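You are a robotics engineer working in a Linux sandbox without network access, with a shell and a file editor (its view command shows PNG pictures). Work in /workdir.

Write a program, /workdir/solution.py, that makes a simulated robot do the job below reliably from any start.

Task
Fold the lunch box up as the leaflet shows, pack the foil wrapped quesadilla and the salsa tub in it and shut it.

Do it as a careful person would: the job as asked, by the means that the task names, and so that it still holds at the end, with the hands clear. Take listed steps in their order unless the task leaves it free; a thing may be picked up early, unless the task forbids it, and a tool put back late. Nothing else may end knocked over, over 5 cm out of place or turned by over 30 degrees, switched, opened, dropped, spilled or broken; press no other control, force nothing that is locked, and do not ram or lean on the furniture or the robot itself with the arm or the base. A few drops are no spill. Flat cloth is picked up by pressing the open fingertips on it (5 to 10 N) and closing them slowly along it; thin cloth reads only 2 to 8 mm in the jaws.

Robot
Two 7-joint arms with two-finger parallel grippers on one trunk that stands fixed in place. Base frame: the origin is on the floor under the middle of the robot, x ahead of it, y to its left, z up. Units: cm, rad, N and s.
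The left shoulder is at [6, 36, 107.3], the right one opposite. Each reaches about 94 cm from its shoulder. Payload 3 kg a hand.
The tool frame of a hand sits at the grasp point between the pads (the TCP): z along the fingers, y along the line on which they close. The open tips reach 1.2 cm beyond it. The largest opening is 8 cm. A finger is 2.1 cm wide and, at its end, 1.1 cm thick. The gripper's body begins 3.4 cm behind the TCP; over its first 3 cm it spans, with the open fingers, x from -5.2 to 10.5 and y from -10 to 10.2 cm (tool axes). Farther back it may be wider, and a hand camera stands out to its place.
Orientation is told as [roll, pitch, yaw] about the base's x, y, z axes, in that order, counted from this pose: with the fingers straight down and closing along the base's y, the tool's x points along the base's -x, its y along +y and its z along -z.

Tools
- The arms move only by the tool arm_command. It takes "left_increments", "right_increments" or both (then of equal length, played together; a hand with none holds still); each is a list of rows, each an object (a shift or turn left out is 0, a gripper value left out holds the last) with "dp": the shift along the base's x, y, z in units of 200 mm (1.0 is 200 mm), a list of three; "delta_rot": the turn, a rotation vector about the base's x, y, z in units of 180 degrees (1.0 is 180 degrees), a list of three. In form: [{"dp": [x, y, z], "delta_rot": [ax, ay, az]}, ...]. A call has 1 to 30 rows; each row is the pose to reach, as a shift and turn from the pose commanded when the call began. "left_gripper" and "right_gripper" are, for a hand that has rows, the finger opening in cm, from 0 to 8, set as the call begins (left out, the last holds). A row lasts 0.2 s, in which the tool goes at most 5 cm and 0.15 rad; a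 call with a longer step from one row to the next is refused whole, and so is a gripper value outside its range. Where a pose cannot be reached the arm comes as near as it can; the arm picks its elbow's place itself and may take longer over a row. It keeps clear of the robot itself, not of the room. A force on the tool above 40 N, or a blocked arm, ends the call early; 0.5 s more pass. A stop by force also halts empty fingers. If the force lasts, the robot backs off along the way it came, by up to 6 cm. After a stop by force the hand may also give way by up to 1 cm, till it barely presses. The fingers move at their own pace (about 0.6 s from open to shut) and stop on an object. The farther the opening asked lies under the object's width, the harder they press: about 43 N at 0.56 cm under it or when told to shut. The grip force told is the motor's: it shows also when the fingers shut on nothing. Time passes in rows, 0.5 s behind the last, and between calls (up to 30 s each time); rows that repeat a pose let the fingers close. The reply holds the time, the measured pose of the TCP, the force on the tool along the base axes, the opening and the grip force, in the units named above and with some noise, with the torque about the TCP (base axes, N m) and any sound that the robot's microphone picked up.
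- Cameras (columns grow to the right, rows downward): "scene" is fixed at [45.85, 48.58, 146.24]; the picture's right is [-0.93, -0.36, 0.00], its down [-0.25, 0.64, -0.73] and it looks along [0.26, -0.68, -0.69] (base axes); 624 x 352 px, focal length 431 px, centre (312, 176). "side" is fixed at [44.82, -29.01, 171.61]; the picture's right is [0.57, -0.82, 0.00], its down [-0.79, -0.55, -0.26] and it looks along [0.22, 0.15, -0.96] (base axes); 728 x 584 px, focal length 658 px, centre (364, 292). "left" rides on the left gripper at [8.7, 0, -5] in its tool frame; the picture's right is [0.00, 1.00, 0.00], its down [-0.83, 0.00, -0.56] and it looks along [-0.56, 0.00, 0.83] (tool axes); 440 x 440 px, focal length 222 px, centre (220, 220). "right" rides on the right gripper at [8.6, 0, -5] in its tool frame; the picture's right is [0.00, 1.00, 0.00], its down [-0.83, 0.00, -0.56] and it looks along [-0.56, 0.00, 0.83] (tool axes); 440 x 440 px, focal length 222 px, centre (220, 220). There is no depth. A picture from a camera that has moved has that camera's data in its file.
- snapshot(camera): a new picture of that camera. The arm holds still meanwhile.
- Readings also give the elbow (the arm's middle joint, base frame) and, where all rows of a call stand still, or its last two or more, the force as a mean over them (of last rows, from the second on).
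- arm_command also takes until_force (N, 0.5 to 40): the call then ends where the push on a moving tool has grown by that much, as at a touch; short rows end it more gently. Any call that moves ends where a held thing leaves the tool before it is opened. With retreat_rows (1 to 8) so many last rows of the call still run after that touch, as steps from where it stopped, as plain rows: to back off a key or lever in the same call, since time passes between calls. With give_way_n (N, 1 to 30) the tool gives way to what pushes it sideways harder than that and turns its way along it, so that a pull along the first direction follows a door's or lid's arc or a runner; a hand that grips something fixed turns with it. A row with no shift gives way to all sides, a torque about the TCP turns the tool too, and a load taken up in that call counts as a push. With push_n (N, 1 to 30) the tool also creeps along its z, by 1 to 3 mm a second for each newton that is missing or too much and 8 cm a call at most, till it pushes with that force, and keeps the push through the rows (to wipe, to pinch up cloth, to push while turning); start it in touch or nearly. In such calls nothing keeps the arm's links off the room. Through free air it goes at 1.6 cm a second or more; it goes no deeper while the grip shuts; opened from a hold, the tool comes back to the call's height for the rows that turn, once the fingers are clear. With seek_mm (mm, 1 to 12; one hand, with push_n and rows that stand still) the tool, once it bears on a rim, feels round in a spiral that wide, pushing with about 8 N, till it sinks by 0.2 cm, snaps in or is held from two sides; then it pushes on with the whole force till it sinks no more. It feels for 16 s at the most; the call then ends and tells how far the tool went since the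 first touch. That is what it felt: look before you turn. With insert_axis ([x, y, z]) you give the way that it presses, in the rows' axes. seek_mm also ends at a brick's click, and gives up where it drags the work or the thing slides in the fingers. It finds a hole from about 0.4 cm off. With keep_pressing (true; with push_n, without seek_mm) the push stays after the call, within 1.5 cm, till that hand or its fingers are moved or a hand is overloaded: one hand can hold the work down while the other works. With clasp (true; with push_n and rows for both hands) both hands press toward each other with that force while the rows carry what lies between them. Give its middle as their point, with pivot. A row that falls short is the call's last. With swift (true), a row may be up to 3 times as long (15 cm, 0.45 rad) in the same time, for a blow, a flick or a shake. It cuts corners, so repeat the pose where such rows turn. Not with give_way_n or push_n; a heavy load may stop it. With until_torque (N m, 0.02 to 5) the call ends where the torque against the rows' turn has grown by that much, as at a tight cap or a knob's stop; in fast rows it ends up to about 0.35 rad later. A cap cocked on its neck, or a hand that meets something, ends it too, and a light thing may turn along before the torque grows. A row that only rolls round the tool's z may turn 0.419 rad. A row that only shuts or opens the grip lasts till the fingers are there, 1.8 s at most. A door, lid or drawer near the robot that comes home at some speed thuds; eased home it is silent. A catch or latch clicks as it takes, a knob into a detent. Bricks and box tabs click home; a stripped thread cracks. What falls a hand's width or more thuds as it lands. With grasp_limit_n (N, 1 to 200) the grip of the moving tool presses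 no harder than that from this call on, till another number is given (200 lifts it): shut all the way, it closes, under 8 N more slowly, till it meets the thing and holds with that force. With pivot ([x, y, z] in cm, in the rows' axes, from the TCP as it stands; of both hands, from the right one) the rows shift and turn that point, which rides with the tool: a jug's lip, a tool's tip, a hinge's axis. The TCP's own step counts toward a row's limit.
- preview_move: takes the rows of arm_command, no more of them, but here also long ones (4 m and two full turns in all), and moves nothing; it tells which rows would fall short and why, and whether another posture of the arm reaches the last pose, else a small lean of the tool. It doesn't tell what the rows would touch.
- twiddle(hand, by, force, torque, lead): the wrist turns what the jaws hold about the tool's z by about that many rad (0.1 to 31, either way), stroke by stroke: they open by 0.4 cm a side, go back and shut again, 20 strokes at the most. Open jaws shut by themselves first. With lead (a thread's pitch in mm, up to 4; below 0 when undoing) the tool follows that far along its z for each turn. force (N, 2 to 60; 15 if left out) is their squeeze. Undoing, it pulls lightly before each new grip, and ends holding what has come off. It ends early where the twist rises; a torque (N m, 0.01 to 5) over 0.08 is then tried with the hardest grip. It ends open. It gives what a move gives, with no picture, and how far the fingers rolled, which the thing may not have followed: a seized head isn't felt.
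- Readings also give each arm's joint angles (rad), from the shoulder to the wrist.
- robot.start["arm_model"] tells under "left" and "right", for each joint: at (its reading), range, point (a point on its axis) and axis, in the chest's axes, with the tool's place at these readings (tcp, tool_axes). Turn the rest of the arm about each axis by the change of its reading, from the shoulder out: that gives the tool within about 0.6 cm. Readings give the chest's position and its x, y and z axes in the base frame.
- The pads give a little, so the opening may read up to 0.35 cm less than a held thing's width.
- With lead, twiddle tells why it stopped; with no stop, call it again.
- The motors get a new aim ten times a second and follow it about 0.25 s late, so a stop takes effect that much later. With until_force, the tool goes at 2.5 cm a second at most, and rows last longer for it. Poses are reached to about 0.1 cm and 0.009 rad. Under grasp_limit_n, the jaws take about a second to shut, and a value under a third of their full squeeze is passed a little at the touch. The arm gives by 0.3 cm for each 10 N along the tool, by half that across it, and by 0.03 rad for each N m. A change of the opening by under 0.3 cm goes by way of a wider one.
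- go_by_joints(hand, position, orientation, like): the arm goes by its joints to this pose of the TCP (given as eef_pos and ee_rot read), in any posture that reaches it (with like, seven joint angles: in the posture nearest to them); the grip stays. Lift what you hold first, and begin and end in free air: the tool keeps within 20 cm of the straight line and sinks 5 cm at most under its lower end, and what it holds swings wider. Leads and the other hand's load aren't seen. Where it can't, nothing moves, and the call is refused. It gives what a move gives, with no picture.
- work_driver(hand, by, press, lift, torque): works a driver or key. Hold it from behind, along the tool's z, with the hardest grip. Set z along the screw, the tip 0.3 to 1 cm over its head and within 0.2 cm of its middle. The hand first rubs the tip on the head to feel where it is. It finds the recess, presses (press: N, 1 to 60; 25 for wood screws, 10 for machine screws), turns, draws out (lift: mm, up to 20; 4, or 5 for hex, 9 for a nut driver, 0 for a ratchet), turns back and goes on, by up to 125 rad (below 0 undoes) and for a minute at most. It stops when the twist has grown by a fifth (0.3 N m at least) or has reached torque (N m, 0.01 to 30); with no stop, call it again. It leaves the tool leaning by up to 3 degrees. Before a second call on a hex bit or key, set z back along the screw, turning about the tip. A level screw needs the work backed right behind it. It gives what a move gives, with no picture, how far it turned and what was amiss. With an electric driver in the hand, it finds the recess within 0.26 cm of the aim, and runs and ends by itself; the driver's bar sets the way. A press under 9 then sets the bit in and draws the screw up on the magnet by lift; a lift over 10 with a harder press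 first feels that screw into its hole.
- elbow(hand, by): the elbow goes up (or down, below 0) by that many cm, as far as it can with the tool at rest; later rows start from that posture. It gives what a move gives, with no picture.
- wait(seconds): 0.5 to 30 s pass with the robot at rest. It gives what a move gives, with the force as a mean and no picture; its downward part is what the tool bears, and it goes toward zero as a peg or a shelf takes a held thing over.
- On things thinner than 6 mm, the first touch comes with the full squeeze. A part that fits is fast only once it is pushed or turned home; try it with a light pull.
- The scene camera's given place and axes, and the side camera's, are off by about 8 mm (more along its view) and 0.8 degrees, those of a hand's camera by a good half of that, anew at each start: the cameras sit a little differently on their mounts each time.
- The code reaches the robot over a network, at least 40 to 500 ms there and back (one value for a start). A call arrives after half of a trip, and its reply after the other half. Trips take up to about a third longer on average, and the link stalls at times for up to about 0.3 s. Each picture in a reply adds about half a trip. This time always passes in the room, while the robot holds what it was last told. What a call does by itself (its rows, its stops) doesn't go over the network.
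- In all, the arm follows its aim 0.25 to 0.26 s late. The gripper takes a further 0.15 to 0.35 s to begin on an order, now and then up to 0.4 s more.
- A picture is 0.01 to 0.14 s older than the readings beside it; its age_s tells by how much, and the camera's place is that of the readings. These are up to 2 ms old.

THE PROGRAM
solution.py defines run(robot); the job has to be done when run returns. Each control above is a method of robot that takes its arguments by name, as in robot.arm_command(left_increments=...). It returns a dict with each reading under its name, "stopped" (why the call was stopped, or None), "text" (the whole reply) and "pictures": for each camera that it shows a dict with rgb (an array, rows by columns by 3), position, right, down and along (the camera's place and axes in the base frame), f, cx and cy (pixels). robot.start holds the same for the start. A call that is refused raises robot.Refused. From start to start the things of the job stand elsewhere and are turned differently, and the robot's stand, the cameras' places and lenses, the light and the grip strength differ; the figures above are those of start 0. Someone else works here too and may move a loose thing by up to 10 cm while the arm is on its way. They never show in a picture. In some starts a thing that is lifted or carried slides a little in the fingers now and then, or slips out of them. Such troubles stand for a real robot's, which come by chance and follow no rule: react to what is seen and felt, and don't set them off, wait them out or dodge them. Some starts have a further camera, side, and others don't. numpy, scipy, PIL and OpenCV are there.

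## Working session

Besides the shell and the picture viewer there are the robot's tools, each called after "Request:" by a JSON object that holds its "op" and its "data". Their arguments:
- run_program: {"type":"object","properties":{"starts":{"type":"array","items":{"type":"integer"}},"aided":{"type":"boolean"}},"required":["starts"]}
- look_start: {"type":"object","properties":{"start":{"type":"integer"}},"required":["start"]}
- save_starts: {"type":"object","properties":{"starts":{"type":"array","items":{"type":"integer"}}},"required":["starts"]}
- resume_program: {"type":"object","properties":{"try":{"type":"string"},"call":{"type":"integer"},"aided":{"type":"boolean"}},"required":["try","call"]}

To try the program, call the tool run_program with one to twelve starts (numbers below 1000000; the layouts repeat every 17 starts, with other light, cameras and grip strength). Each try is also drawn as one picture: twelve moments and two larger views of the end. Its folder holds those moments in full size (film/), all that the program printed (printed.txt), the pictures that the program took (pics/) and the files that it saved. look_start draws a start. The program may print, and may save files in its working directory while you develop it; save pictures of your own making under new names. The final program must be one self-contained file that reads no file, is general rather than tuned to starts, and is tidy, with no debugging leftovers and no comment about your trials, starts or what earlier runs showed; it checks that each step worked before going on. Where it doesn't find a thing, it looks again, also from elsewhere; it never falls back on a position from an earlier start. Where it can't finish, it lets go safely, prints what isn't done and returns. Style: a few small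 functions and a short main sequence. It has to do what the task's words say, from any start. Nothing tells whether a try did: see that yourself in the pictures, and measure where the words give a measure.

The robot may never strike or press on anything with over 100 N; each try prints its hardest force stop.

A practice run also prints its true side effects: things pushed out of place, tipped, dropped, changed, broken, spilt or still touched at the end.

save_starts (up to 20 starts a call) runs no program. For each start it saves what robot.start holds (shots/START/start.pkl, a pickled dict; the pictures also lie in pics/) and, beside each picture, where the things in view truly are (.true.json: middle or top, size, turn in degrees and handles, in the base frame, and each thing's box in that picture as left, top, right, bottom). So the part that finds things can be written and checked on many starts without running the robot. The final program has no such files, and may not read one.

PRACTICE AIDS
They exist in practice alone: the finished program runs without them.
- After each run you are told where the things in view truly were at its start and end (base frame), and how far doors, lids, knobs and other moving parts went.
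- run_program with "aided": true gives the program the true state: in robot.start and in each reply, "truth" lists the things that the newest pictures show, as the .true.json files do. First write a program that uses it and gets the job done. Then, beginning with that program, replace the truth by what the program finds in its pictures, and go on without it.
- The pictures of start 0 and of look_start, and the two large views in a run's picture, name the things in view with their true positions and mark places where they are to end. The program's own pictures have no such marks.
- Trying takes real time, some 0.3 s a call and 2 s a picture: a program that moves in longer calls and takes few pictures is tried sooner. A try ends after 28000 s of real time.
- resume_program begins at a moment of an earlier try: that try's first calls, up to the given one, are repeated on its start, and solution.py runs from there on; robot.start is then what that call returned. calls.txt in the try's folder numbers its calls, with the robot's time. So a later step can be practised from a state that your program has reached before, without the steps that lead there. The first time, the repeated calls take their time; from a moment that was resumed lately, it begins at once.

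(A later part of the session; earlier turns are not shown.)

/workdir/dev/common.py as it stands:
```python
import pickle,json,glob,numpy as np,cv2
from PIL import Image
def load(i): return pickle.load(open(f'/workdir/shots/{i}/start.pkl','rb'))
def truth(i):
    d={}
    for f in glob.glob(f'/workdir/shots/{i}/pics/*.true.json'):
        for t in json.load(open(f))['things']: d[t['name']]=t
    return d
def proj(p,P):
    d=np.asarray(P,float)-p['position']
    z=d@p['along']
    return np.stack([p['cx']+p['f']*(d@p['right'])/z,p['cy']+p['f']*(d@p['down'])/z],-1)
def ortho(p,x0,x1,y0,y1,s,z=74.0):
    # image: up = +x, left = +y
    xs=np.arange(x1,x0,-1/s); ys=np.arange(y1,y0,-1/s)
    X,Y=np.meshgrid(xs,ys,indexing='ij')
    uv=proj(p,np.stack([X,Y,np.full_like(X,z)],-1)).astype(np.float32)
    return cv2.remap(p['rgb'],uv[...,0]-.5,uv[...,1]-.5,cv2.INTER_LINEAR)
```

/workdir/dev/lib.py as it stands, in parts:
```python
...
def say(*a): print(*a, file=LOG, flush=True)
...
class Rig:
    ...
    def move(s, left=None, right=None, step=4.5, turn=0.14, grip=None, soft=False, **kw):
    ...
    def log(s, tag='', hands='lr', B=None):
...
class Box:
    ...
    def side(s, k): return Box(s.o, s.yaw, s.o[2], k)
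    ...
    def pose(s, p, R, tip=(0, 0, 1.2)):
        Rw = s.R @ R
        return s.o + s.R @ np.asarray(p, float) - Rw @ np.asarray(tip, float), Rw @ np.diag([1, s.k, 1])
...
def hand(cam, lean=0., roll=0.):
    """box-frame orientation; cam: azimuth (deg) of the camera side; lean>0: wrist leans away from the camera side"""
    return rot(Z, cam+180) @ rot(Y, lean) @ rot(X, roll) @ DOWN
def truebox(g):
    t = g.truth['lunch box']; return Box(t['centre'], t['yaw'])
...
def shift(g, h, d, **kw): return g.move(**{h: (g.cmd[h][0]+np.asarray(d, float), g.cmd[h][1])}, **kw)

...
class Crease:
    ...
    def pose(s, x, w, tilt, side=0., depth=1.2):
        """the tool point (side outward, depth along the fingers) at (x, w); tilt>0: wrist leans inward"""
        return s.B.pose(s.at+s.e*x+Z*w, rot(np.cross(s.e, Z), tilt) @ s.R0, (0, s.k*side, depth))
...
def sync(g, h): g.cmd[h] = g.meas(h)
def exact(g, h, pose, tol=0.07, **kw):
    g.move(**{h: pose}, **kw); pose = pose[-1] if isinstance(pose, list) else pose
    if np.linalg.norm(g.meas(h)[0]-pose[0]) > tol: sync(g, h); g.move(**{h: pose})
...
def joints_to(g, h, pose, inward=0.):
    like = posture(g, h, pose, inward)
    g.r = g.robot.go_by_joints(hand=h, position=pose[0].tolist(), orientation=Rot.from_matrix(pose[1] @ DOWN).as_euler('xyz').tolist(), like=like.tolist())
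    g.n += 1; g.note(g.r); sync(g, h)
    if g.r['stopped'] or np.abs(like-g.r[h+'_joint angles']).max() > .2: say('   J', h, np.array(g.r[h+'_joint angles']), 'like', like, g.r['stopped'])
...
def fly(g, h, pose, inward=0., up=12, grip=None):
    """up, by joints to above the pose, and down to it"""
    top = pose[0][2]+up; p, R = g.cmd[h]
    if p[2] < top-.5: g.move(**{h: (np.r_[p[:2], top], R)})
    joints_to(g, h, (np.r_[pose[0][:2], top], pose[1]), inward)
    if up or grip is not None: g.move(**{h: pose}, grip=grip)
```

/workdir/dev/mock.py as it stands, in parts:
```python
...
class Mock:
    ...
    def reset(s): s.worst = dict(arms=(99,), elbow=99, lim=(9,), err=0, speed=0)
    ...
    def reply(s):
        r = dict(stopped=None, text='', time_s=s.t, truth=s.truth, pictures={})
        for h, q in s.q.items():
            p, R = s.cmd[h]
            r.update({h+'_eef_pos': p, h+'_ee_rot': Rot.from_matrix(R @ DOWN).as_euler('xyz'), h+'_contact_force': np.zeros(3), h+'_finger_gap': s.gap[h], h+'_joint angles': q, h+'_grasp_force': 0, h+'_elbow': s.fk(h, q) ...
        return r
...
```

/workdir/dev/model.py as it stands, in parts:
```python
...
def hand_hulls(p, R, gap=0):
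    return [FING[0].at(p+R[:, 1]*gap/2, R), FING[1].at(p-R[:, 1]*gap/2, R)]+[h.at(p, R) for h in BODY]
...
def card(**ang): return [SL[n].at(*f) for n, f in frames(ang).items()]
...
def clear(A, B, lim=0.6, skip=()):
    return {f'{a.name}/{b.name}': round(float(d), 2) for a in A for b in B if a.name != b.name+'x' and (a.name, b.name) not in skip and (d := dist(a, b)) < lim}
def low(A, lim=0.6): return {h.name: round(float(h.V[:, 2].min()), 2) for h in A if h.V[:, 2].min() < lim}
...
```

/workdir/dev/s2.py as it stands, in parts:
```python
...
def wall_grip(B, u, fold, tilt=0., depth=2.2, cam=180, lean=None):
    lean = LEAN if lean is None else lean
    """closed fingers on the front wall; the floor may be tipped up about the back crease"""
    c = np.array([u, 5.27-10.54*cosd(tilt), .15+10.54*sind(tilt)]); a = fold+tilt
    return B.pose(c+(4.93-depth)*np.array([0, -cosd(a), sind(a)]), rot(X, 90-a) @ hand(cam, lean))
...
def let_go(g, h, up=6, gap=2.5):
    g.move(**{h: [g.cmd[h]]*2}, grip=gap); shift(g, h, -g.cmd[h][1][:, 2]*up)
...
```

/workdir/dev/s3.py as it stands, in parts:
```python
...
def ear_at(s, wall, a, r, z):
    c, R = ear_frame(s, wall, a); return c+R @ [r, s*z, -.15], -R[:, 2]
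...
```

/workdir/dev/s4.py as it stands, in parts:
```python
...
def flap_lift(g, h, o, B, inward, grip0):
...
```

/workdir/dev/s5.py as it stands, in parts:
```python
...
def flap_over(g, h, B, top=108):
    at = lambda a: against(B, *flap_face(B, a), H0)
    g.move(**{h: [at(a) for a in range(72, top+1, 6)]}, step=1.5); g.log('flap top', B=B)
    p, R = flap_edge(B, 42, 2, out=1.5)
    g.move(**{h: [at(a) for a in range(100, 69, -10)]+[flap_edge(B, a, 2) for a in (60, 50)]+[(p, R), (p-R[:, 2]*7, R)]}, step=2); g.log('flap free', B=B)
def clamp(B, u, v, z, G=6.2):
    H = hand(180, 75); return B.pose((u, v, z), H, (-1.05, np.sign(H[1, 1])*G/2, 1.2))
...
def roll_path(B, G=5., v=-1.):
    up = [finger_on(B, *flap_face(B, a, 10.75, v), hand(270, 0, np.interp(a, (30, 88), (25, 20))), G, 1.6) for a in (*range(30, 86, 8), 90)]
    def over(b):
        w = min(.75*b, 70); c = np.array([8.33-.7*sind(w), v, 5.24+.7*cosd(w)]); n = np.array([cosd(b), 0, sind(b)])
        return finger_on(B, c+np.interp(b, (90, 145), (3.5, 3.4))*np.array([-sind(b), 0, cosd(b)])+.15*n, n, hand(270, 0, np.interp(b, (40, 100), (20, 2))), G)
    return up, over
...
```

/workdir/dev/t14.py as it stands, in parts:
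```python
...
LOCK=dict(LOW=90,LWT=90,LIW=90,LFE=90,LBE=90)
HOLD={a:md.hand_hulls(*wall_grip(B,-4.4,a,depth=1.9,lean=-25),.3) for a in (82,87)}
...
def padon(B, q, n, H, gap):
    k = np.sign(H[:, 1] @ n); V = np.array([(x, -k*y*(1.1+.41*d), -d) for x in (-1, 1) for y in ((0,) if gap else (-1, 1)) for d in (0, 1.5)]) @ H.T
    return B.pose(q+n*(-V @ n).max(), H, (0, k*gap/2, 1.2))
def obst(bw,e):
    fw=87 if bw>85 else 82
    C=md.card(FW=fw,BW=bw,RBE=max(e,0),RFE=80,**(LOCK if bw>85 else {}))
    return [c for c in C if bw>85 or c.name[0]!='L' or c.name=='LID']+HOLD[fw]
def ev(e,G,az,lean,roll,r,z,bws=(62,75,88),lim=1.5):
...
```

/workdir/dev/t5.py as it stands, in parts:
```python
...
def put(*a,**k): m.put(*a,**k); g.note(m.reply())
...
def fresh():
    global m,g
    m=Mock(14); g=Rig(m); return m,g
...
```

View /workdir/runs/073_start14/film.png

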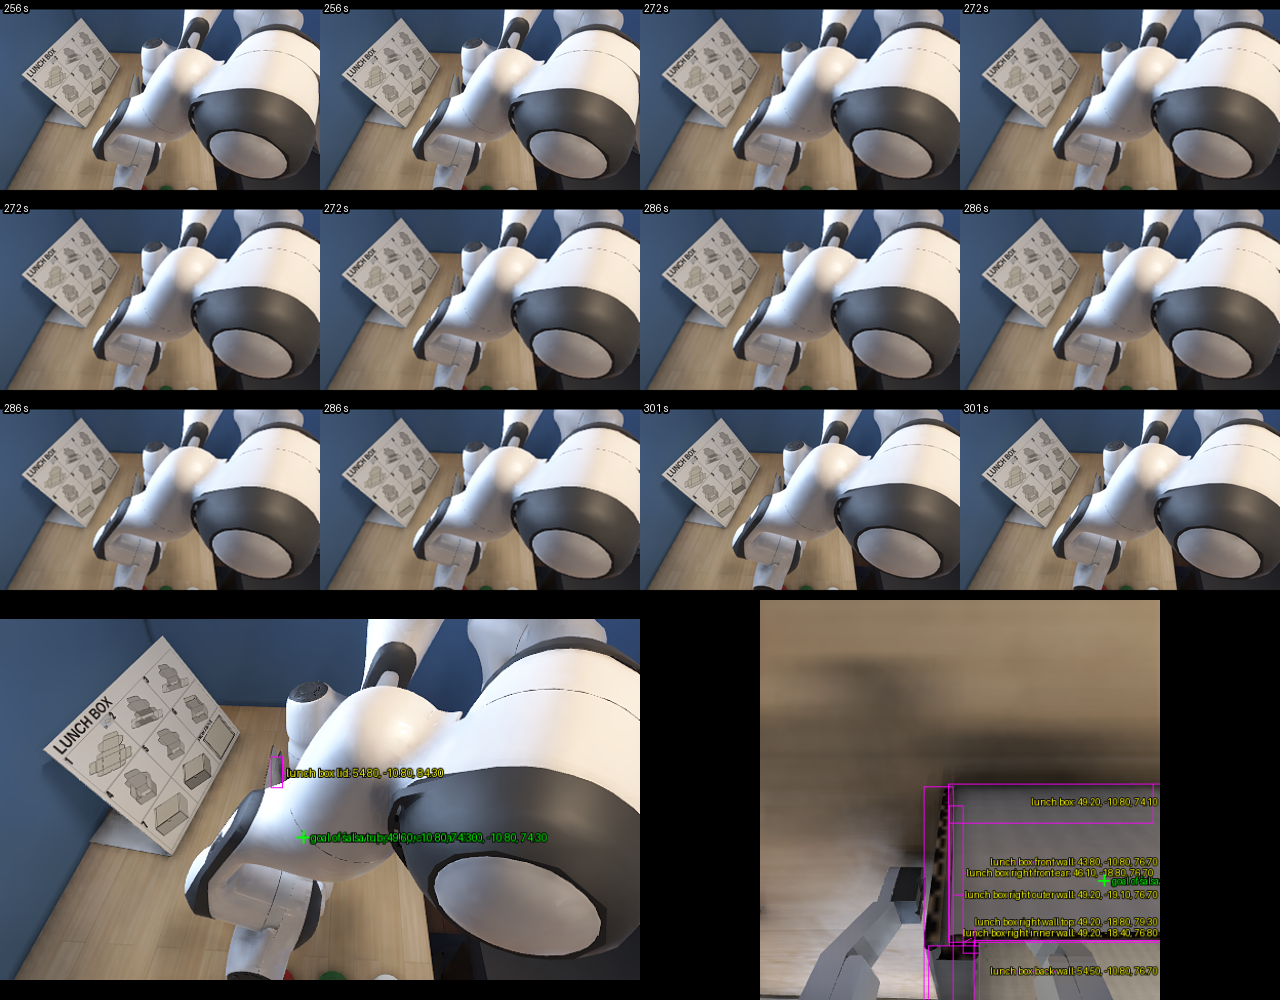

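View /workdir/start0/pics/000_scene.png

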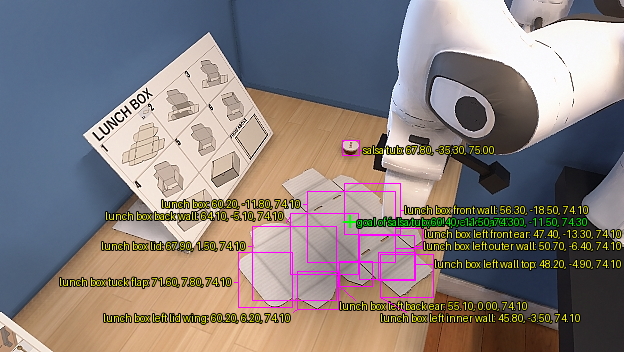

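```bash
cd /workdir; cat dev/t5.py; cat dev/t13.py; cat /tmp/o.py; cat runs/058_start14/log.txt | cut -c1-220
```

```text
import sys; sys.path.insert(0,'/workdir/dev')
from mock import *
ns=load('lib.py','drag.py',*sys.argv[1:]); globals().update(ns)
def put(*a,**k): m.put(*a,**k); g.note(m.reply())
def log(s,tag='',*a,**k):
    w=m.worst; bad=w['arms'][0]<4.3 or w['elbow']<-49 or w['lim'][0]<.15 or w['err']>.3 or w['speed']>.45
    if bad: print('   ',tag,*w['arms'],'| y',w['elbow'],'| lim',*w['lim'],'| err',w['err'],'| v',w['speed'])
    m.reset()
Rig.log=log
def fresh():
    global m,g
    m=Mock(14); g=Rig(m); return m,g
if __name__=='__main__':
  for edge in (25,33,41):
    print(edge); fresh(); c=(edge+7,-10); put(c,-90,back_wall=19)
    B=front_up(g); tip_floor(g,B); pin(g,'left',B,inward=-5); g.log('pin'); lid_over(g,B); unpin(g,'left'); T=Box((50,-10),-90); to_work(g,T); put((50,-10),-90)
    pin(g,'left',T); g.log('pin'); ears(g,'right',T,inward=6); unpin(g,'left'); pin(g,'right',T.side(-1),inward=0); g.log('pin'); ears(g,'left',T.side(-1))
import sys; sys.path.insert(0,'/workdir/dev')
from t5 import *
import model as md
B=Box((0,0),0,0)
for (u,v,z),bw in (((8,11,5.9),60),((8,8.9,5.9),67),((8,6.2,5.9),85),((7.5,5.45,4.9),90),((7.5,5.45,4.15),90)):
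    p,R=clamp(B,u,v,z); A=md.hand_hulls(p,R,6.2)
    print(u,v,z,md.low(A,1.2),md.clear(A,md.card(BW=bw,FW=90,RFE=77,RBE=73),.6))
M=B.side(-1)
for a in (80,90):
  p,R=wall_grip(M,-3.6,a,lean=-5); print(md.clear(md.hand_hulls(p,R,.3),md.card(BW=65,FW=a,RFE=77,RBE=73,ROW=50,RWT=3,RIW=3),1.))
for a in (80,108):
  p,R=against(B,*flap_face(B,a),H0); print(md.clear(md.hand_hulls(p,R,0),md.card(BW=65,FW=68,ROW=a),1.5))
m,g=fresh(); put((50,-10),-90); B=truebox(g); M=B.side(-1)
joints_to(g,'left',grip_at(B,82),-7); p,R=back_pose(B,70,2.5); joints_to(g,'right',(p+B.R@[2,-1,6],R),2); m.reset(); m.start={**m.start,**m.reply()}; run(m)
import sys,json; sys.path.insert(0,'/workdir/dev')
from common import *
def pic(f):
    j=json.load(open(f+'.json')); j={k:np.array(v) for k,v in j.items()}; j['rgb']=np.array(Image.open(f+'.png').convert('RGB')); return j
def orth(p,c,yaw,u0,u1,v0,v1,s,z=74.3):
    U,V=np.meshgrid(np.arange(u0,u1,1/s),np.arange(v1,v0,-1/s)); a=np.radians(yaw)
    P=np.stack([c[0]+U*np.cos(a)-V*np.sin(a),c[1]+U*np.sin(a)+V*np.cos(a),np.full_like(U,z)],-1)
    uv=proj(p,P).astype(np.float32); im=cv2.remap(p['rgb'],uv[...,0]-.5,uv[...,1]-.5,cv2.INTER_CUBIC)
    im=np.clip(im*1.6,0,255).astype(np.uint8)
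    for u in np.arange(np.ceil(u0*2)/2,u1,.5):
        x=int((u-u0)*s); cv2.line(im,(x,0),(x,10),(255,0,0),1); cv2.putText(im,f'{u:g}',(x-10,24),0,.35,(255,0,0),1)
    for v in np.arange(np.ceil(v0),v1,1):
        y=int((v1-v)*s); cv2.line(im,(0,y),(10,y),(255,0,0),1); cv2.putText(im,f'{v:g}',(12,y+4),0,.35,(255,0,0),1)
    return im
if __name__=='__main__':
  ims=[orth(pic('runs/070_start14/pics/182_left'),(49.7,-10.3),-90,-10,-6,-1,6.5,90)]
  for n in (182,186,193,196): ims.append(orth(pic(f'runs/070_start14/pics/{n}_left'),(49.7,-10.3),-90,6,9,-1,6.5,90))
  Image.fromarray(np.hstack(ims)).save('/tmp/a.png')
[9] taken: l[-5.34 -6.07 4.20] F[0.3 0.4 3.7] g0.26 e[-0.06 0.15 0.24] 0.5d r[22.05 19.27 23.98] F[-0.9 0.1 0.4] g0.00 | BW=70 FW=75 LBE=-1 LID=1 RBE=-1 RLW=1? TF=1? @31.8,-9.2,-92
[15] carried: l[-5.61 -5.77 4.16] F[1.5 -0.1 9.6] g0.28 e[0.13 0.03 0.25] 0.6d r[22.01 -0.02 23.99] F[0.6 0.5 0.1] g0.00 | BW=67 FW=81 LBE=-1 RBE=-1 RLW=1? TF=1? @50.1,-9.9,-90
[18] front 90: l[-5.60 -5.71 4.15] F[0.7 1.0 8.5] g0.30 e[0.14 0.09 0.24] 0.4d r[9.79 -2.59 3.87] F[1.4 -1.3 -0.3] g0.00 | BW=67? FW=81 LBE=-1 RBE=-1 RFE=85 RLW=1 TF=1? @50.2,-9.8,-89
[19] front top: l[-5.63 -5.71 4.15] F[1.3 -0.0 7.2] g0.28 e[0.11 0.09 0.24] 0.1d r[6.60 -2.44 3.83] F[-0.1 1.2 -0.2] g0.00 e[-0.14 -0.03 -0.08] 0.4d | BW=67 FW=81 LBE=-1 RBE=-1 RFE=152 RLW=1? TF=1? @50.2,-9.9,-90
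[20] front free: l[-5.63 -5.72 4.14] F[-2.6 0.4 7.1] g0.28 e[0.11 0.08 0.23] 0.1d r[12.50 -3.73 9.37] F[-0.1 -0.4 0.9] g0.00 e[-0.19 0.07 -0.01] 0.3d | BW=67 FW=81 LBE=-1 RBE=-1 RFE=78 RLW=1? TF=1? @50.1,-9.9,-90
[21] behind: l[-5.78 -5.52 4.12] F[-5.2 -0.9 4.0] g0.28 e[-0.04 0.28 0.21] 1.3d r[11.73 13.58 1.80] F[6.3 0.1 2.8] g6.98 e[0.25 0.31 0.13] 0.8d | BW=71 FW=82 LBE=-1 RBE=-1 RFE=78? RLW=4 TF=1? @50.5,-9.4,-87
[22] back 50: l[-5.65 -5.80 4.11] F[-0.4 0.3 4.3] g0.27 e[0.09 -0.00 0.20] 0.3d r[14.76 6.65 3.01] F[0.6 0.4 -1.7] g6.98 | BW=74 FW=81 LBE=-1 RBE=39 RFE=78 RLW=1 TF=1? @50.1,-9.8,-90
[23] back 90: l[-5.65 -5.85 4.11] F[0.9 -1.8 9.4] g0.27 e[0.09 -0.05 0.20] 0.2d r[10.81 2.50 4.13] F[0.6 0.7 -0.7] g2.48 | BW=66 FW=81 LBE=-1 RBE=88 RFE=78 RLW=1 TF=1? @50.0,-9.9,-90
[24] back top: l[-5.64 -5.83 4.11] F[1.8 1.9 4.7] g0.27 e[0.10 -0.03 0.20] 0.3d r[7.11 3.46 4.18] F[0.1 0.2 0.3] g2.49 | BW=63 FW=82 LBE=-1? RBE=143 RFE=78 RLW=1 TF=1? @50.0,-9.8,-90
[25] back free: l[-5.63 -5.84 4.12] F[0.1 0.5 8.5] g0.27 e[0.11 -0.04 0.21] 0.2d r[14.39 2.59 9.87] F[-0.9 1.1 0.1] g2.49 | BW=63? FW=81 LBE=-1 RBE=70 RFE=78 RLW=1 TF=1? @50.0,-9.8,-90
[29] both: l[5.63 -5.82 4.12] F[0.6 -0.1 10.1] g0.27 e[-0.11 -0.02 0.21] 0.2d r[-5.71 -5.83 3.90] F[-0.1 -0.7 0.2] g0.26 qr[0.2 0.4 0.3 2.5 1.8 0.3 -2.9] | BW=63 FW=82 LBE=-1 RBE=70 RFE=78 RLW=1? TF=1? @50.0,-9.8,-90
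[31] over: l[8.23 -6.84 8.90] F[-0.6 -0.5 -0.1] g2.45 e[-0.24 -0.30 -0.31] 0.5d r[-5.71 -5.82 3.91] F[0.1 -0.1 0.7] g0.26 qr[0.2 0.4 0.3 2.5 1.8 0.3 -2.9] | BW=63 FW=82 LBE=-1 RBE=70 RFE=78 RLW=1? TF=1? @50.0,-9.9,-90
[34] front 90: l[9.93 -2.35 4.07] F[0.8 -0.6 -0.7] g0.01 e[0.11 0.11 0.17] 0.4d r[-5.81 -5.81 3.96] F[-1.3 -0.0 0.4] g0.26 qr[0.2 0.4 0.3 2.5 1.8 0.3 -2.9] | BW=64 FW=81 LBE=-1 LFE=87 RBE=70 RFE=78 RLW=1? TF=1? @50.1,-10
[35] front top: l[6.77 -2.32 3.90] F[0.6 1.4 0.1] g0.01 r[-5.78 -5.85 3.94] F[0.5 -0.1 0.0] g0.26 qr[0.2 0.4 0.3 2.5 1.8 0.3 -2.9] | BW=64 FW=82 LBE=-1 LFE=148 RBE=70 RFE=78 RLW=1? TF=1? @50.0,-9.9,-90
[36] front free: l[12.77 -3.78 9.18] F[-0.2 0.3 -0.1] g0.01 e[0.08 0.02 -0.20] 0.4d r[-5.79 -5.83 3.93] F[-0.8 0.1 1.0] g0.26 qr[0.2 0.4 0.3 2.5 1.8 0.3 -2.9] | BW=65 FW=82 LBE=-1 LFE=76 RBE=70 RFE=78 RLW=1? TF=1? @50.0,
[37] behind: l[11.97 13.40 1.87] F[7.0 2.1 2.6] g7.02 e[0.49 0.13 0.20] 0.4d r[-6.02 -5.85 3.97] F[-5.5 -1.0 0.9] g0.26 e[-0.28 -0.05 0.06] 1.6d qr[0.2 0.4 0.3 2.5 1.8 0.3 -2.9] | BW=66 FW=82 LBE=-1 LFE=76? LLW=5 RBE=70 
[38] back 50: l[14.77 6.72 3.16] F[1.2 0.6 -0.7] g7.01 r[-5.76 -5.85 3.95] F[0.1 -0.6 0.5] g0.26 qr[0.2 0.4 0.3 2.5 1.8 0.3 -2.9] | BW=66? FW=82 LBE=40 LFE=76 RBE=70 RFE=78 RLW=1? TF=1? @49.9,-9.9,-90
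[39] back 90: l[10.94 2.78 4.24] F[1.2 0.5 -0.4] g2.48 e[0.03 0.26 0.04] 0.4d r[-5.79 -5.84 3.96] F[-1.1 -0.5 1.2] g0.26 qr[0.2 0.4 0.3 2.5 1.8 0.3 -2.9] | BW=66 FW=82 LBE=89 LFE=76 RBE=70 RFE=78 RLW=1? TF=1? @50.0,-9.9,
[40] back top: l[7.10 3.60 4.22] F[0.9 -0.4 0.3] g2.51 r[-5.77 -5.82 3.97] F[-0.8 -0.5 0.3] g0.26 qr[0.2 0.4 0.3 2.5 1.8 0.3 -2.9] | BW=66 FW=81 LBE=146 LFE=76 RBE=70 RFE=78 RLW=1? TF=1? @50.0,-9.9,-90
[41] back free: l[14.49 2.58 9.86] F[0.1 -0.1 0.2] g2.51 r[-5.75 -5.83 3.96] F[0.9 -0.5 0.8] g0.26 qr[0.2 0.4 0.3 2.5 1.8 0.3 -2.9] | BW=66? FW=81 LBE=74 LFE=76 RBE=70 RFE=78 RLW=1? TF=1? @50.0,-9.9,-90
[41] ears done: l[52.58 4.49 83.86] F[-0.1 0.1 0.2] g2.51 r[44.17 -15.75 77.96] F[-0.5 0.9 0.8] g0.26 qr[0.2 0.4 0.3 2.5 1.8 0.3 -2.9] | BW=66? FW=81 LBE=74 LFE=76 RBE=70 RFE=78 RLW=1? TF=1? @50.0,-9.9,-90
[42] lifted: l[14.46 2.59 9.83] F[-0.2 -0.2 0.1] g2.51 r[-5.76 -5.95 7.47] F[-0.1 -0.0 1.0] g0.26 e[-0.02 0.11 0.10] 0.3d qr[0.2 0.2 0.3 2.6 1.9 0.4 -3.0] | BW=66? FW=61 LBE=74 LFE=76 RBE=70 RFE=78 RIW=1 RLW=1? ROW=4 RWT
[47] level: l[16.56 -3.04 4.74] F[1.3 -1.2 -0.2] g0.00 r[-5.74 -6.01 3.89] F[-2.3 1.1 1.7] g0.26 qr[0.3 0.4 0.2 2.5 2.0 0.3 -3.1] | BW=64 FW=77 LBE=74 LFE=76 LIW=8 LOW=33 LWT=9 RBE=70 RFE=78 RIW=1 RLW=1? ROW=1 RWT=1 TF=1
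[48] flap 70: l[12.52 -3.07 9.03] F[1.8 0.9 0.0] g0.00 r[-5.74 -6.09 3.89] F[-0.9 0.6 1.5] g0.26 qr[0.3 0.4 0.2 2.5 2.0 0.3 -3.1] | BW=64? FW=77 LBE=79 LFE=83 LIW=6 LOW=69 LWT=6 RBE=70 RFE=78 RIW=1 RLW=1? ROW=1 RWT=1 TF=
[50] flap 88: l[10.28 -1.51 10.26] F[0.5 0.0 0.5] g0.00 r[-5.68 -5.31 3.94] F[-0.4 -0.2 0.6] g0.26 | BW=64? FW=90 LBE=87 LFE=89 LIW=4 LOW=85 LWT=5 RBE=70 RFE=78 RIW=1 RLW=1? ROW=1 RWT=1 TF=1? @50.0,-9.8,-90
[51] b 50: l[5.87 -1.47 9.60] F[2.7 -0.9 0.6] g0.00 r[-5.72 -5.28 3.92] F[-1.3 -1.0 1.1] g0.26 | BW=64 FW=90 LBE=94 LFE=90 LIW=13 LOW=90 LWT=37 RBE=70 RFE=78 RIW=1? RLW=1? ROW=1 RWT=1 TF=1? @50.0,-9.9,-90
[52] b 85: l[8.07 -0.03 6.85] F[-0.9 -2.7 4.5] g5.48 e[-0.01 -0.03 0.19] 0.4d r[-5.64 -5.26 3.92] F[3.4 0.4 0.7] g0.26 | BW=64 FW=90 LBE=84 LFE=88 LIW=36 LOW=72 LWT=67 RBE=70 RFE=78 RIW=1? RLW=1? ROW=1 RWT=1 TF=1? @50.1,
[53] b 105: l[7.56 -0.03 5.81] F[-3.6 -2.9 10.7] g5.54 e[-0.30 -0.03 0.50] 0.8d r[-5.64 -5.26 3.92] F[2.4 1.4 0.4] g0.26 | BW=64 FW=89 LBE=94 LFE=89 LIW=81 LOW=81 LWT=31 RBE=70 RFE=78 RIW=1? RLW=1? ROW=1 RWT=1 TF=1? @50.
[54] b 135: l[6.88 0.00 4.15] F[-0.4 0.9 5.3] g3.78 e[-0.09 -0.00 0.35] 0.5d r[-5.71 -5.29 3.92] F[-2.3 -1.5 3.3] g0.26 | BW=64 FW=90 LBE=92 LFE=89 LIW=87 LOW=89 LWT=45 RBE=70 RFE=78 RIW=1? RLW=1? ROW=1 RWT=1 TF=1? @50.0
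[55] b 155: l[7.25 -0.01 4.07] F[-1.2 -4.2 14.3] g2.92 e[-0.27 -0.01 0.80] 0.5d r[-5.71 -5.29 3.92] F[-1.9 -0.4 0.4] g0.26 | BW=65 FW=90 LBE=89 LFE=89 LIW=103 LOW=88 LWT=37 RBE=70 RFE=78 RIW=1? RLW=1? ROW=1 RWT=1 TF=1? @
[56] pinch: l[7.56 0.01 4.07] F[-10.4 -3.0 15.2] g2.93 e[-0.66 0.01 1.02] 1.5d r[-5.43 -5.28 3.94] F[5.1 1.4 0.2] g0.26 e[0.31 -0.01 -0.01] 0.4d | BW=65 FW=90 LBE=89 LFE=89 LIW=107 LOW=89 LWT=34 RBE=70 RFE=78 RIW=1? RLW=
[57] down: l[7.57 0.02 4.05] F[-2.8 -7.8 31.6] g2.84 e[-0.65 0.02 1.60] 1.3d r[-5.43 -5.28 3.94] F[5.5 1.5 0.0] g0.26 e[0.31 -0.01 -0.01] 0.4d | BW=65 FW=89 LBE=89 LFE=89 LIW=108 LOW=89 LWT=34 RBE=70 RFE=78 RIW=1? RLW=1?
   STOP stopped in row 3 (left hand): the force on the tool passed its limit at 42 N (the readings are from after the stop); the commanded pose is now the measured one
[58] HALT: l[50.12 -2.43 78.10] F[-0.3 -0.9 3.7] g2.93 r[44.82 -15.42 77.95] F[0.3 0.2 -0.2] g0.26 | BW=65 FW=89 LBE=89 LFE=89 LIW=107 LOW=89 LWT=34 RBE=70 RFE=78 RIW=1? RLW=1? ROW=1 RWT=1 TF=1? @50.2,-9.6,-90
[]
```

```bash
cd /workdir; cat > dev/t15.py <<'E'
import sys; sys.path.insert(0,'/workdir/dev')
from t14 import *
def obst2(bw,e):
    fw=87 if bw>85 else 82
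    C=md.card(FW=fw,BW=bw,RFE=max(e,0),RBE=85 if bw>85 else 70,**(LOCK if bw>85 else {}))
    return [c for c in C if bw>85 or c.name[0]!='L' or c.name=='LID']+HOLD[fw],fw
def evf(e,az,lean,roll,r,z,bws,lim=1.5):
    out={}
    for bw in bws:
        O,fw=obst2(bw,e); H=hand(az,lean,roll); p,R=padon(B,*ear_at(-1,fw,e,r,z),H,0); A=md.hand_hulls(p,R,0)
        d=md.clear(A,O,lim,skip=[('f+','RFE'),('f-','RFE')])
        if e>150: d={k:v for k,v in d.items() if k not in ('f+/FW','f-/FW')}
        d.update({k+'/tab':round(v-.3,2) for k,v in md.low(A,lim+.3).items()})
        for k,v in d.items():
            if v<out.get(k,(9,))[0]: out[k]=(v,bw)
    return sorted(out.items(),key=lambda x:x[1])[:3]
if __name__=='__main__':
  import itertools
  for e,bws in ((0,(62,75)),(70,(62,75,88)),(130,(62,75,88)),(170,(88,))):
    res=[(evf(e,a,l,ro,3.3,2.8,bws),a,l,ro) for a,l,ro in itertools.product((-20,-40,-60,-75,-90),(-10,-22,-30),(0,10,20))]
    res.sort(key=lambda x:-(x[0][0][1][0] if x[0] else 9))
    for x in res[:7]: print(e,x[1:],x[0])
E
time python3 dev/t15.py s2.py s3.py s4.py s5.py
```

```text
0 (-20, -10, 0) []
0 (-20, -10, 10) []
0 (-20, -10, 20) []
0 (-20, -22, 0) []
0 (-20, -22, 10) []
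0 (-20, -22, 20) []
0 (-20, -30, 0) []
70 (-20, -22, 10) []
70 (-20, -30, 10) []
70 (-20, -30, 20) []
70 (-40, -10, 10) []
70 (-40, -10, 20) []
70 (-40, -22, 20) []
70 (-40, -30, 10) []
130 (-90, -10, 20) [('f-/RBE', (1.02, 88)), ('f+/RBE', (1.18, 88))]
130 (-75, -10, 20) [('f-/RBE', (0.84, 88)), ('f+/RBE', (1.33, 88))]
130 (-60, -22, 20) [('f-/RBE', (0.79, 88)), ('f+/FW', (0.87, 88))]
130 (-90, -22, 20) [('f-/RBE', (0.79, 88)), ('f+/RBE', (1.04, 88)), ('body/RFE', (1.23, 88))]
130 (-40, -22, 20) [('f-/RBE', (0.76, 88)), ('body/RLW', (0.85, 88)), ('f+/FW', (0.89, 88))]
130 (-75, -22, 20) [('f-/RBE', (0.76, 88)), ('f+/FW', (1.14, 88)), ('f+/RBE', (1.32, 88))]
130 (-60, -22, 10) [('f-/RBE', (0.75, 88)), ('f+/FW', (0.85, 88)), ('body/Hbbox', (1.44, 88))]
170 (-60, -22, 20) [('body/FW', (0.96, 88)), ('body/RFE', (0.98, 88)), ('body/Hbbox', (1.1, 88))]
170 (-40, -30, 10) [('body/RFE', (0.87, 88)), ('body/FW', (0.9, 88)), ('body/RLW', (1.01, 88))]
170 (-40, -30, 20) [('body/RFE', (0.84, 88)), ('body/FW', (0.89, 88)), ('body/RLW', (0.94, 88))]
170 (-40, -30, 0) [('body/FW', (0.82, 88)), ('body/RFE', (0.86, 88)), ('body/RLW', (1.1, 88))]
170 (-60, -30, 20) [('body/RFE', (0.66, 88)), ('body/FW', (0.7, 88)), ('body/Hbbox', (1.4, 88))]
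170 (-60, -30, 10) [('body/Hbbox', (0.65, 88)), ('body/RFE', (0.75, 88)), ('body/FW', (0.77, 88))]
170 (-40, -22, 0) [('body/RLW', (0.56, 88)), ('body/FW', (1.26, 88)), ('body/RFE', (1.26, 88))]
real	0m5.275s
user	0m4.935s
sys	0m0.195s
```

```bash
cd /workdir; cat > dev/s6.py <<'E'
def touch(B, q, n, H, gap=0.):
    k = np.sign(H[:, 1] @ n); V = np.array([(x, -k*y*(1.1+.41*d), -d) for x in (-1, 1) for y in ((0,) if gap else (-1, 1)) for d in (0, 1.5)]) @ H.T
    return B.pose(q+n*(-V @ n).max(), H, (0, k*gap/2, 1.2))
def key(a, table): T = np.array(table, float); return [np.interp(a, T[:, 0], c) for c in T.T[1:]]
#            ear  cam lean roll r    z
PAD = [(-18, 5, -30, 0, 4.2, 2.8), (0, 0, -30, 0, 4.1, 2.8), (30, -15, -30, 8, 3.8, 2.7), (60, -65, -30, 15, 3.6, 2.7), (90, -75, -28, 20, 3.6, 2.8)]
SHUT = {1: [(40, -80, -25, 24, 3.6, 2.8), (90, -90, -28, 22, 3.5, 2.8), (130, -90, -28, 22, 3.4, 3.0), (168, -105, -34, 28, 3.3, 3.2)],
        -1: [(0, -30, -22, 10, 3.3, 2.6), (70, -60, -22, 20, 3.3, 2.8)]}
def ear_at2(B, s, wall, a, table, gap=0.):
    cam, lean, roll, r, z = key(a, table); return touch(B, *ear_at(s, wall, a, r, z), hand(cam, lean, roll), gap)
def off(B, pose, d): return pose[0]+B.R @ np.asarray(d, float), pose[1]
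def ear_start(g, h, B, wall, inward):
    at = lambda a: ear_at2(B, 1, wall, a, PAD, 7); P = at(-18)
    fly(g, h, off(B, P, (5, 0, 3)), inward, 5, 7); g.move(**{h: [off(B, P, (2.5, 0, .5)), P]}, step=3); g.log('behind', B=B)
    g.move(**{h: [at(a) for a in range(-10, 101, 10)]}, step=1.5); g.log('pad 100', B=B)
    P = at(50); g.move(**{h: [at(a) for a in range(90, 49, -10)]+[off(B, P, (2, 0, 5.5))]}, step=2.5); g.log('pad free', B=B)
def ear_over(g, h, B, s, wall, start, top, inward=None):
    at = lambda a: ear_at2(B, s, wall, a, SHUT[s]); P = at(start)
    if inward is None: g.move(**{h: [off(B, P, (1, 0, 5))]*2}, grip=0); g.move(**{h: P}, step=3)
    else: fly(g, h, P, inward, 5, 0)
    g.move(**{h: [at(a) for a in np.linspace(start, top, 15)]}, step=1.2); g.log(f'ear {s} top', B=B)
    P = at(.42*top); g.move(**{h: [at(a) for a in np.linspace(top, .42*top, 8)]+[off(B, P, (1, 0, 5))]}, step=2.5); g.log('ear free', B=B)
def holder(B, a, d=1.9): return wall_grip(B, -4.4, a, depth=d, lean=-25)
def take(g, h, P, inward, d=1.9):
    fly(g, h, P(-1), inward, 3, 3); exact(g, h, P(d), step=2); g.move(**{h: [P(d)]*2}, grip=0); g.log('taken')
E
cat > dev/t16.py <<'E'
import sys; sys.path.insert(0,'/workdir/dev')
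from t15 import *
def rep(tag,pose,G,O,skip):
    A=md.hand_hulls(*pose,G); d=md.clear(A,O,.9,skip=skip); d.update({k+'/tab':round(v-.3,2) for k,v in md.low(A,1.2).items()})
    if d: print(tag,d)
for bw,nom in ((65,70),(76,70),(88,88)):
    print('BW',bw)
    for a in range(-18,101,10): rep(('pad',a),ear_at2(B,1,nom,a,PAD,7),7,obst(bw,a),[('f+','RBE'),('f-','RBE')])
    for a in range(30,171 if bw>85 else 150,10): rep(('back',a),ear_at2(B,1,nom-4*(bw<85),a,SHUT[1]),0,obst(bw,a),[('f+','RBE'),('f-','RBE')])
    for a in range(-10,171 if bw>85 else 150,10): O,fw=obst2(bw,a); rep(('front',a),ear_at2(B,-1,fw,a,SHUT[-1]),0,O,[('f+','RFE'),('f-','RFE')])
E
python3 dev/t16.py s2.py s3.py s4.py s5.py s6.py
```

```text
BW 65
('pad', 22) {'f+/RFE': 0.77}
('pad', 32) {'f+/RFE': 0.01}
('pad', 42) {'f+/RFE': -0.18}
('back', 30) {'bbox/RLW': 0.83}
('back', 140) {'cam/FW': 0.4, 'cam/RFE': 0.55}
BW 76
('pad', -18) {'bbox/RLW': 0.82}
('pad', 22) {'f+/RFE': 0.77}
('pad', 32) {'f+/RFE': 0.01}
('pad', 42) {'f+/RFE': -0.18}
('back', 50) {'bbox/RLW': 0.63}
('back', 140) {'cam/FW': 0.4, 'cam/RFE': 0.55}
BW 88
('pad', -18) {'bbox/RLW': 0.03}
('pad', -8) {'bbox/RLW': 0.87}
('pad', 32) {'f+/RFE': 0.19}
('pad', 42) {'f+/FW': 0.32, 'f+/RFE': -0.61}
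('pad', 52) {'f+/FW': 0.67}
('pad', 92) {'f-/RFE': 0.82}
('back', 30) {'body/RLW': 0.63}
('back', 50) {'bbox/RLW': 0.6}
('back', 60) {'bbox/RLW': 0.25}
('back', 70) {'bbox/RLW': 0.54}
('back', 80) {'bbox/RLW': 0.83}
('back', 90) {'f+/RFE': 0.74}
('back', 100) {'f+/RFE': 0.8, 'f-/RFE': 0.8}
('back', 110) {'f+/RFE': 0.67, 'f-/RFE': 0.67}
('back', 120) {'f+/RFE': 0.71, 'f-/RFE': 0.71}
('back', 130) {'bbox/RLW': 0.73}
('back', 140) {'body/Hbbox': 0.61}
('back', 150) {'body/RFE': 0.86, 'body/Hbbox': 0.5}
('back', 160) {'body/RFE': 0.68, 'body/Hbbox': 0.65, 'bbox/LID': 0.87, 'bbox/RLW': 0.87}
('back', 170) {'f+/BW': 0.64, 'f+/LID': 0.83, 'f-/BW': 0.6, 'body/RFE': 0.57, 'body/Hbbox': 0.75, 'bbox/LID': 0.59, 'bbox/RLW': 0.6, 'cam/FW': 0.63}
('front', 100) {'f-/RBE': 0.9}
('front', 110) {'f-/RBE': 0.71}
('front', 120) {'f+/FW': 0.87, 'f-/RBE': 0.69}
('front', 130) {'f+/FW': 0.87, 'f-/RBE': 0.79}
('front', 140) {'f+/FW': 0.88}
('front', 150) {'f+/FW': 0.75}
('front', 160) {'f+/FW': 0.54}
('front', 170) {'f+/FW': 0.26}
```

```bash
cd /workdir; python3 - <<'E'
import re
s=open('dev/s6.py').read()
s=s.replace("cam, lean, roll, r, z = key(a, table); return","cam, lean, roll, r, z = key(a, table); lean += (88-wall)*.5*(table is SHUT[1])*np.clip((a-60)/60, 0, 1)\n    return")
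s+='''def heard(g): return ' '.join(l for l in g.r['text'].split('\\n') if 'heard' in l)
def roll_in(g, h, B, inward):
    up, over = roll_path(B); p, R = up[0]
    fly(g, h, (p+B.R @ [1.5, 0, 0], R), inward, 6, 5)
    g.move(**{h: up}, step=1.5); g.log('flap 90', B=B)
    g.move(**{h: [over(b) for b in range(10, 91, 10)]}, step=1); g.log('b 90', B=B)
    g.move(**{h: [over(b) for b in range(100, 141, 10)]}, step=1); g.log('b 140', B=B)
    at = lambda u, z: B.pose((u, -1, z), hand(270, 0, 0))
    g.move(**{h: at(8, 1.9)}, step=.5)
    for gap in (3.2, 1.4): g.move(**{h: [at(8, 1.9)]*2}, grip=gap); g.log(f'gap {gap} '+heard(g), B=B)
def click(g, h, B):
    exact(g, h, B.pose((8, -1, 1.15), hand(270, 0, 0)), step=.3)
    g.move(**{h: [g.cmd[h]]*3}, grip=.85); g.log('pinch '+heard(g), B=B)
    g.move(**{h: [g.cmd[h]]*12}, push_n=28); g.log('push '+heard(g), B=B)
    g.move(**{h: [g.cmd[h]]*3}, grip=3); g.log('open '+heard(g), B=B); sync(g, h); shift(g, h, Z*7)
'''
open('dev/s6.py','w').write(s)
E
cat > dev/e20.py <<'E'
def run(robot):
    g = Rig(robot)
    try:
        B = truebox(g); M = B.side(-1); g.log('start', B=B)
        shift(g, 'right', Z*7); shift(g, 'left', M.R @ [7, 0, 1.5]); g.log('free', B=B)
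        take(g, 'right', lambda d: holder(M, 88, d), -1); g.log('held', B=M)
        ear_over(g, 'left', M, 1, 88, 35, 168, -10); ear_over(g, 'left', M, -1, 88, 55, 168)
        flap_lift(g, 'left', 'right', M, -10, holder(M, 88)); flap_over(g, 'left', M, 97)
        let_go(g, 'right'); g.log('let go', B=M)
        roll_in(g, 'left', M, -4); click(g, 'left', M)
    except Halt: say([l for l in g.r['text'].split('\n') if 'lean' in l])
E
cat > dev/t17.py <<'E'
import sys; sys.path.insert(0,'/workdir/dev')
from t5 import *
m,g=fresh(); put((49.2,-10.8),-90); B=truebox(g); M=B.side(-1)
joints_to(g,'left',clamp(M,7.5,5.45,5.5),-4); joints_to(g,'right',B.pose((8,-1,1.15),hand(270,0,0)),2); m.reset(); m.start={**m.start,**m.reply()}; run(m)
E
python3 dev/t17.py s2.py s3.py s4.py s5.py s6.py e20.py; ./mk.sh dev/drag.py dev/s[2-6].py dev/e20.py
```

```text
    ear 1 top 3.1 hand l7 | y -41.0 | lim 0.02 l 6 | err 0 | v 0.25
    ear free 3.1 hand l7 | y -41.0 | lim 0.02 l 6 | err 0 | v 0.13
```

```bash
cd /workdir; cat > dev/t17.py <<'E'
import sys; sys.path.insert(0,'/workdir/dev')
from t5 import *
for c,yaw in (((49.2,-10.8),-90),((54,-10),-90),((52,-10),-105),((52,-10),-75)):
  for li,ri in ((-10,-1),(-18,-1),(-14,-8),(0,-1)):
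    print(c,yaw,li,ri)
    m,g=fresh(); put(c,yaw); B=truebox(g); M=B.side(-1)
    joints_to(g,'left',clamp(M,14.5,5.45,7.5),-4); joints_to(g,'right',holder(M,88),ri); m.reset()
    ear_over(g, 'left', M, 1, 88, 35, 168, li); ear_over(g, 'left', M, -1, 88, 55, 168)
E
python3 dev/t17.py s2.py s3.py s4.py s5.py s6.py e20.py | grep -v "ear free"
```

```text
(49.2, -10.8) -90 -10 -1
    ear 1 top 3.1 hand l7 | y -39.5 | lim 0.02 l 6 | err 0 | v 0.25
(49.2, -10.8) -90 -18 -1
    ear 1 top 3.1 hand l7 | y -39.5 | lim 0.02 l 6 | err 0 | v 0.25
(49.2, -10.8) -90 -14 -8
    ear 1 top 3.1 hand l7 | y -45.8 | lim 0.01 l 6 | err 0 | v 0.25
(49.2, -10.8) -90 0 -1
    ear 1 top -0.9 l6 l6 | y -39.5 | lim 0.09 l 5 | err 0 | v 0.16
    ear -1 top 3.6 l6 fork | y -39.5 | lim 0.5 r 4 | err 0 | v 0.14
(54, -10) -90 -10 -1
    ear 1 top 3.1 hand l7 | y -39.4 | lim 0.02 l 6 | err 0 | v 0.25
(54, -10) -90 -18 -1
    ear 1 top 3.1 hand l7 | y -39.4 | lim 0.03 l 7 | err 0 | v 0.17
(54, -10) -90 -14 -8
    ear 1 top 3.1 hand l7 | y -45.9 | lim 0.07 l 6 | err 0 | v 0.25
    ear -1 top 5.1 hand l7 | y -45.9 | lim 0.27 l 6 | err 0 | v 0.52
(54, -10) -90 0 -1
    ear 1 top -1.5 l6 fork | y -39.4 | lim 0.09 l 5 | err 0 | v 0.15
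    ear -1 top 3.6 l6 fork | y -39.4 | lim 0.62 r 4 | err 0 | v 0.2
(52, -10) -105 -10 -1
    ear 1 top 3.1 hand l7 | y -38.2 | lim 0.02 l 6 | err 0 | v 0.4
(52, -10) -105 -18 -1
    ear 1 top 3.1 hand l7 | y -38.2 | lim 0.04 l 6 | err 0 | v 0.1
(52, -10) -105 -14 -8
    ear 1 top 3.1 hand l7 | y -44.0 | lim 0.01 l 6 | err 0 | v 0.07
(52, -10) -105 0 -1
    ear 1 top -1.3 l6 l6 | y -38.2 | lim 0.22 l 5 | err 0 | v 0.2
    ear -1 top 3.7 l6 fork | y -38.2 | lim 0.59 r 4 | err 0 | v 0.15
(52, -10) -75 -10 -1
    ear 1 top 3.1 hand l7 | y -40.0 | lim 0.01 l 6 | err 0 | v 0.17
(52, -10) -75 -18 -1
    ear 1 top 3.1 hand l7 | y -40.0 | lim 0.01 l 6 | err 0 | v 0.17
(52, -10) -75 -14 -8
    ear 1 top 3.1 hand l7 | y -46.7 | lim 0.0 l 6 | err 0 | v 0.17
(52, -10) -75 0 -1
    ear 1 top 3.1 hand l7 | y -40.0 | lim 0.03 l 6 | err 0 | v 0.09
```

```bash
cd /workdir; cat > dev/t18.py <<'E'
import sys; sys.path.insert(0,'/workdir/dev')
from t14 import *
import t14
rng=np.random.default_rng(0)
for hu,hl in ((-4.4,-25),(-5.2,-10)):
  H=md.hand_hulls(*wall_grip(B,hu,88,depth=1.7,lean=hl),.3)
  for h in H: h.name='H'+h.name
  print(hu,hl,md.clear(H,md.card(FW=88,BW=88,**LOCK),1,skip=[('Hf+','FW'),('Hf-','FW')]))
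  t14.HOLD[87]=H
  def score(x):
    az,le,ro,r,z=x; d=ev(168,0,az,le,ro,r,z,(88,)); c=d[0][1][0] if d else 1.5
    w=-hand(az,le,ro)[:,2]; t=np.degrees(np.arcsin(w@[.66,-.75,0]))
    return min(c,.7)-.06*max(0,t-28)-.002*t,c,t,d
  for x0 in ((-100,-32,22,3.3,3.2),(-60,-35,10,3,3),(170,50,10,2.6,3),(140,45,0,3,3),(-120,-25,20,3.3,3.2),(0,-50,20,2.6,3)):
    x=np.array(x0,float); s=score(x)
    for i in range(500):
        y=x+rng.normal(size=5)*[8,4,4,.3,.3]*(1-i/550); y[3]=np.clip(y[3],2.4,3.8); y[4]=np.clip(y[4],1.2,3.2); t=score(y)
        if t[0]>s[0]: x,s=y,t
    print(x,round(s[1],2),round(s[2]),s[3])
E
time python3 dev/t18.py s2.py s3.py s4.py s5.py s6.py
```

```text
-4.4 -25 {'Hf+/LWT': 0.85, 'Hf+/LIW': 0.79, 'Hf-/LWT': 0.84, 'Hf-/LIW': 0.8, 'Hbody/LID': 0.77, 'Hbody/LLW': 0.73}
[-108.77  -31.75   14.98    2.5     3.01] 0.47 28 [('bbox/LID', (0.47, 88)), ('body/Hbody', (0.49, 88)), ('cam/FW', (0.49, 88)), ('bbox/RLW', (0.53, 88))]
[-107.06  -32.43   13.52    2.4     3.2 ] 0.45 28 [('body/Hbody', (0.45, 88)), ('bbox/LID', (0.48, 88)), ('cam/FW', (0.51, 88)), ('body/Hbbox', (0.53, 88))]
[184.57  62.81  -4.2    2.4    2.22] -0.03 28 [('body/RLW', (-0.03, 88)), ('bbox/tab', (-0.03, 88)), ('bbox/ROW', (-0.02, 88)), ('bbox/RWT', (0.06, 88))]
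[93.77 12.48 -4.58  2.4   2.47] -0.04 13 [('stalk/LID', (-0.04, 88)), ('l7/TF', (0.18, 88)), ('stalk/RLW', (0.2, 88)), ('l7/LID', (0.26, 88))]
[-113.46  -29.86   17.27    2.85    3.2 ] 0.46 28 [('body/Hbody', (0.46, 88)), ('bbox/LID', (0.46, 88)), ('cam/FW', (0.47, 88)), ('body/LID', (0.59, 88))]
[-66.45 -27.39   3.53   2.72   1.6 ] -0.1 27 [('bbox/LID', (-0.1, 88)), ('bbox/RLW', (0.11, 88)), ('body/Hbbox', (0.29, 88)), ('body/RLW', (0.37, 88))]
-5.2 -10 {'Hf+/LWT': 0.91, 'Hf+/LIW': 0.79, 'Hf-/LWT': 0.91, 'Hf-/LIW': 0.79, 'Hbody/LID': 0.8, 'Hbody/LLW': 0.8}
[-115.71  -28.85   19.89    2.4     3.2 ] 0.35 29 [('bbox/LID', (0.35, 88)), ('body/Hbody', (0.37, 88)), ('body/LID', (0.38, 88)), ('bbox/RLW', (0.39, 88))]
[-59.03 -27.48   4.54   2.7    1.23] -0.1 28 [('body/Hbbox', (-0.1, 88)), ('bbox/LID', (-0.1, 88)), ('body/RLW', (0.07, 88)), ('bbox/RLW', (0.08, 88))]
[180.86  60.27  -7.26   2.4    1.98] -0.01 28 [('body/RLW', (-0.01, 88)), ('bbox/tab', (-0.01, 88)), ('bbox/ROW', (0.0, 88)), ('cam/RLW', (0.02, 88))]
[116.76  24.92  -8.54   2.4    1.8 ] -0.09 26 [('stalk/LID', (-0.09, 88)), ('bbox/RFE', (-0.07, 88)), ('body/RLW', (0.0, 88)), ('stalk/RLW', (0.21, 88))]
[-113.22  -29.4    19.02    2.4     2.85] 0.35 30 [('body/Hbody', (0.35, 88)), ('bbox/LID', (0.36, 88)), ('cam/FW', (0.38, 88)), ('bbox/RLW', (0.41, 88))]
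[-60.48 -28.01   4.05   2.57   2.6 ] -0.18 28 [('body/RLW', (-0.18, 88)), ('body/Hbbox', (-0.17, 88)), ('bbox/LID', (-0.16, 88)), ('bbox/RLW', (0.03, 88))]
real	1m23.116s
user	1m22.573s
sys	0m0.283s
```

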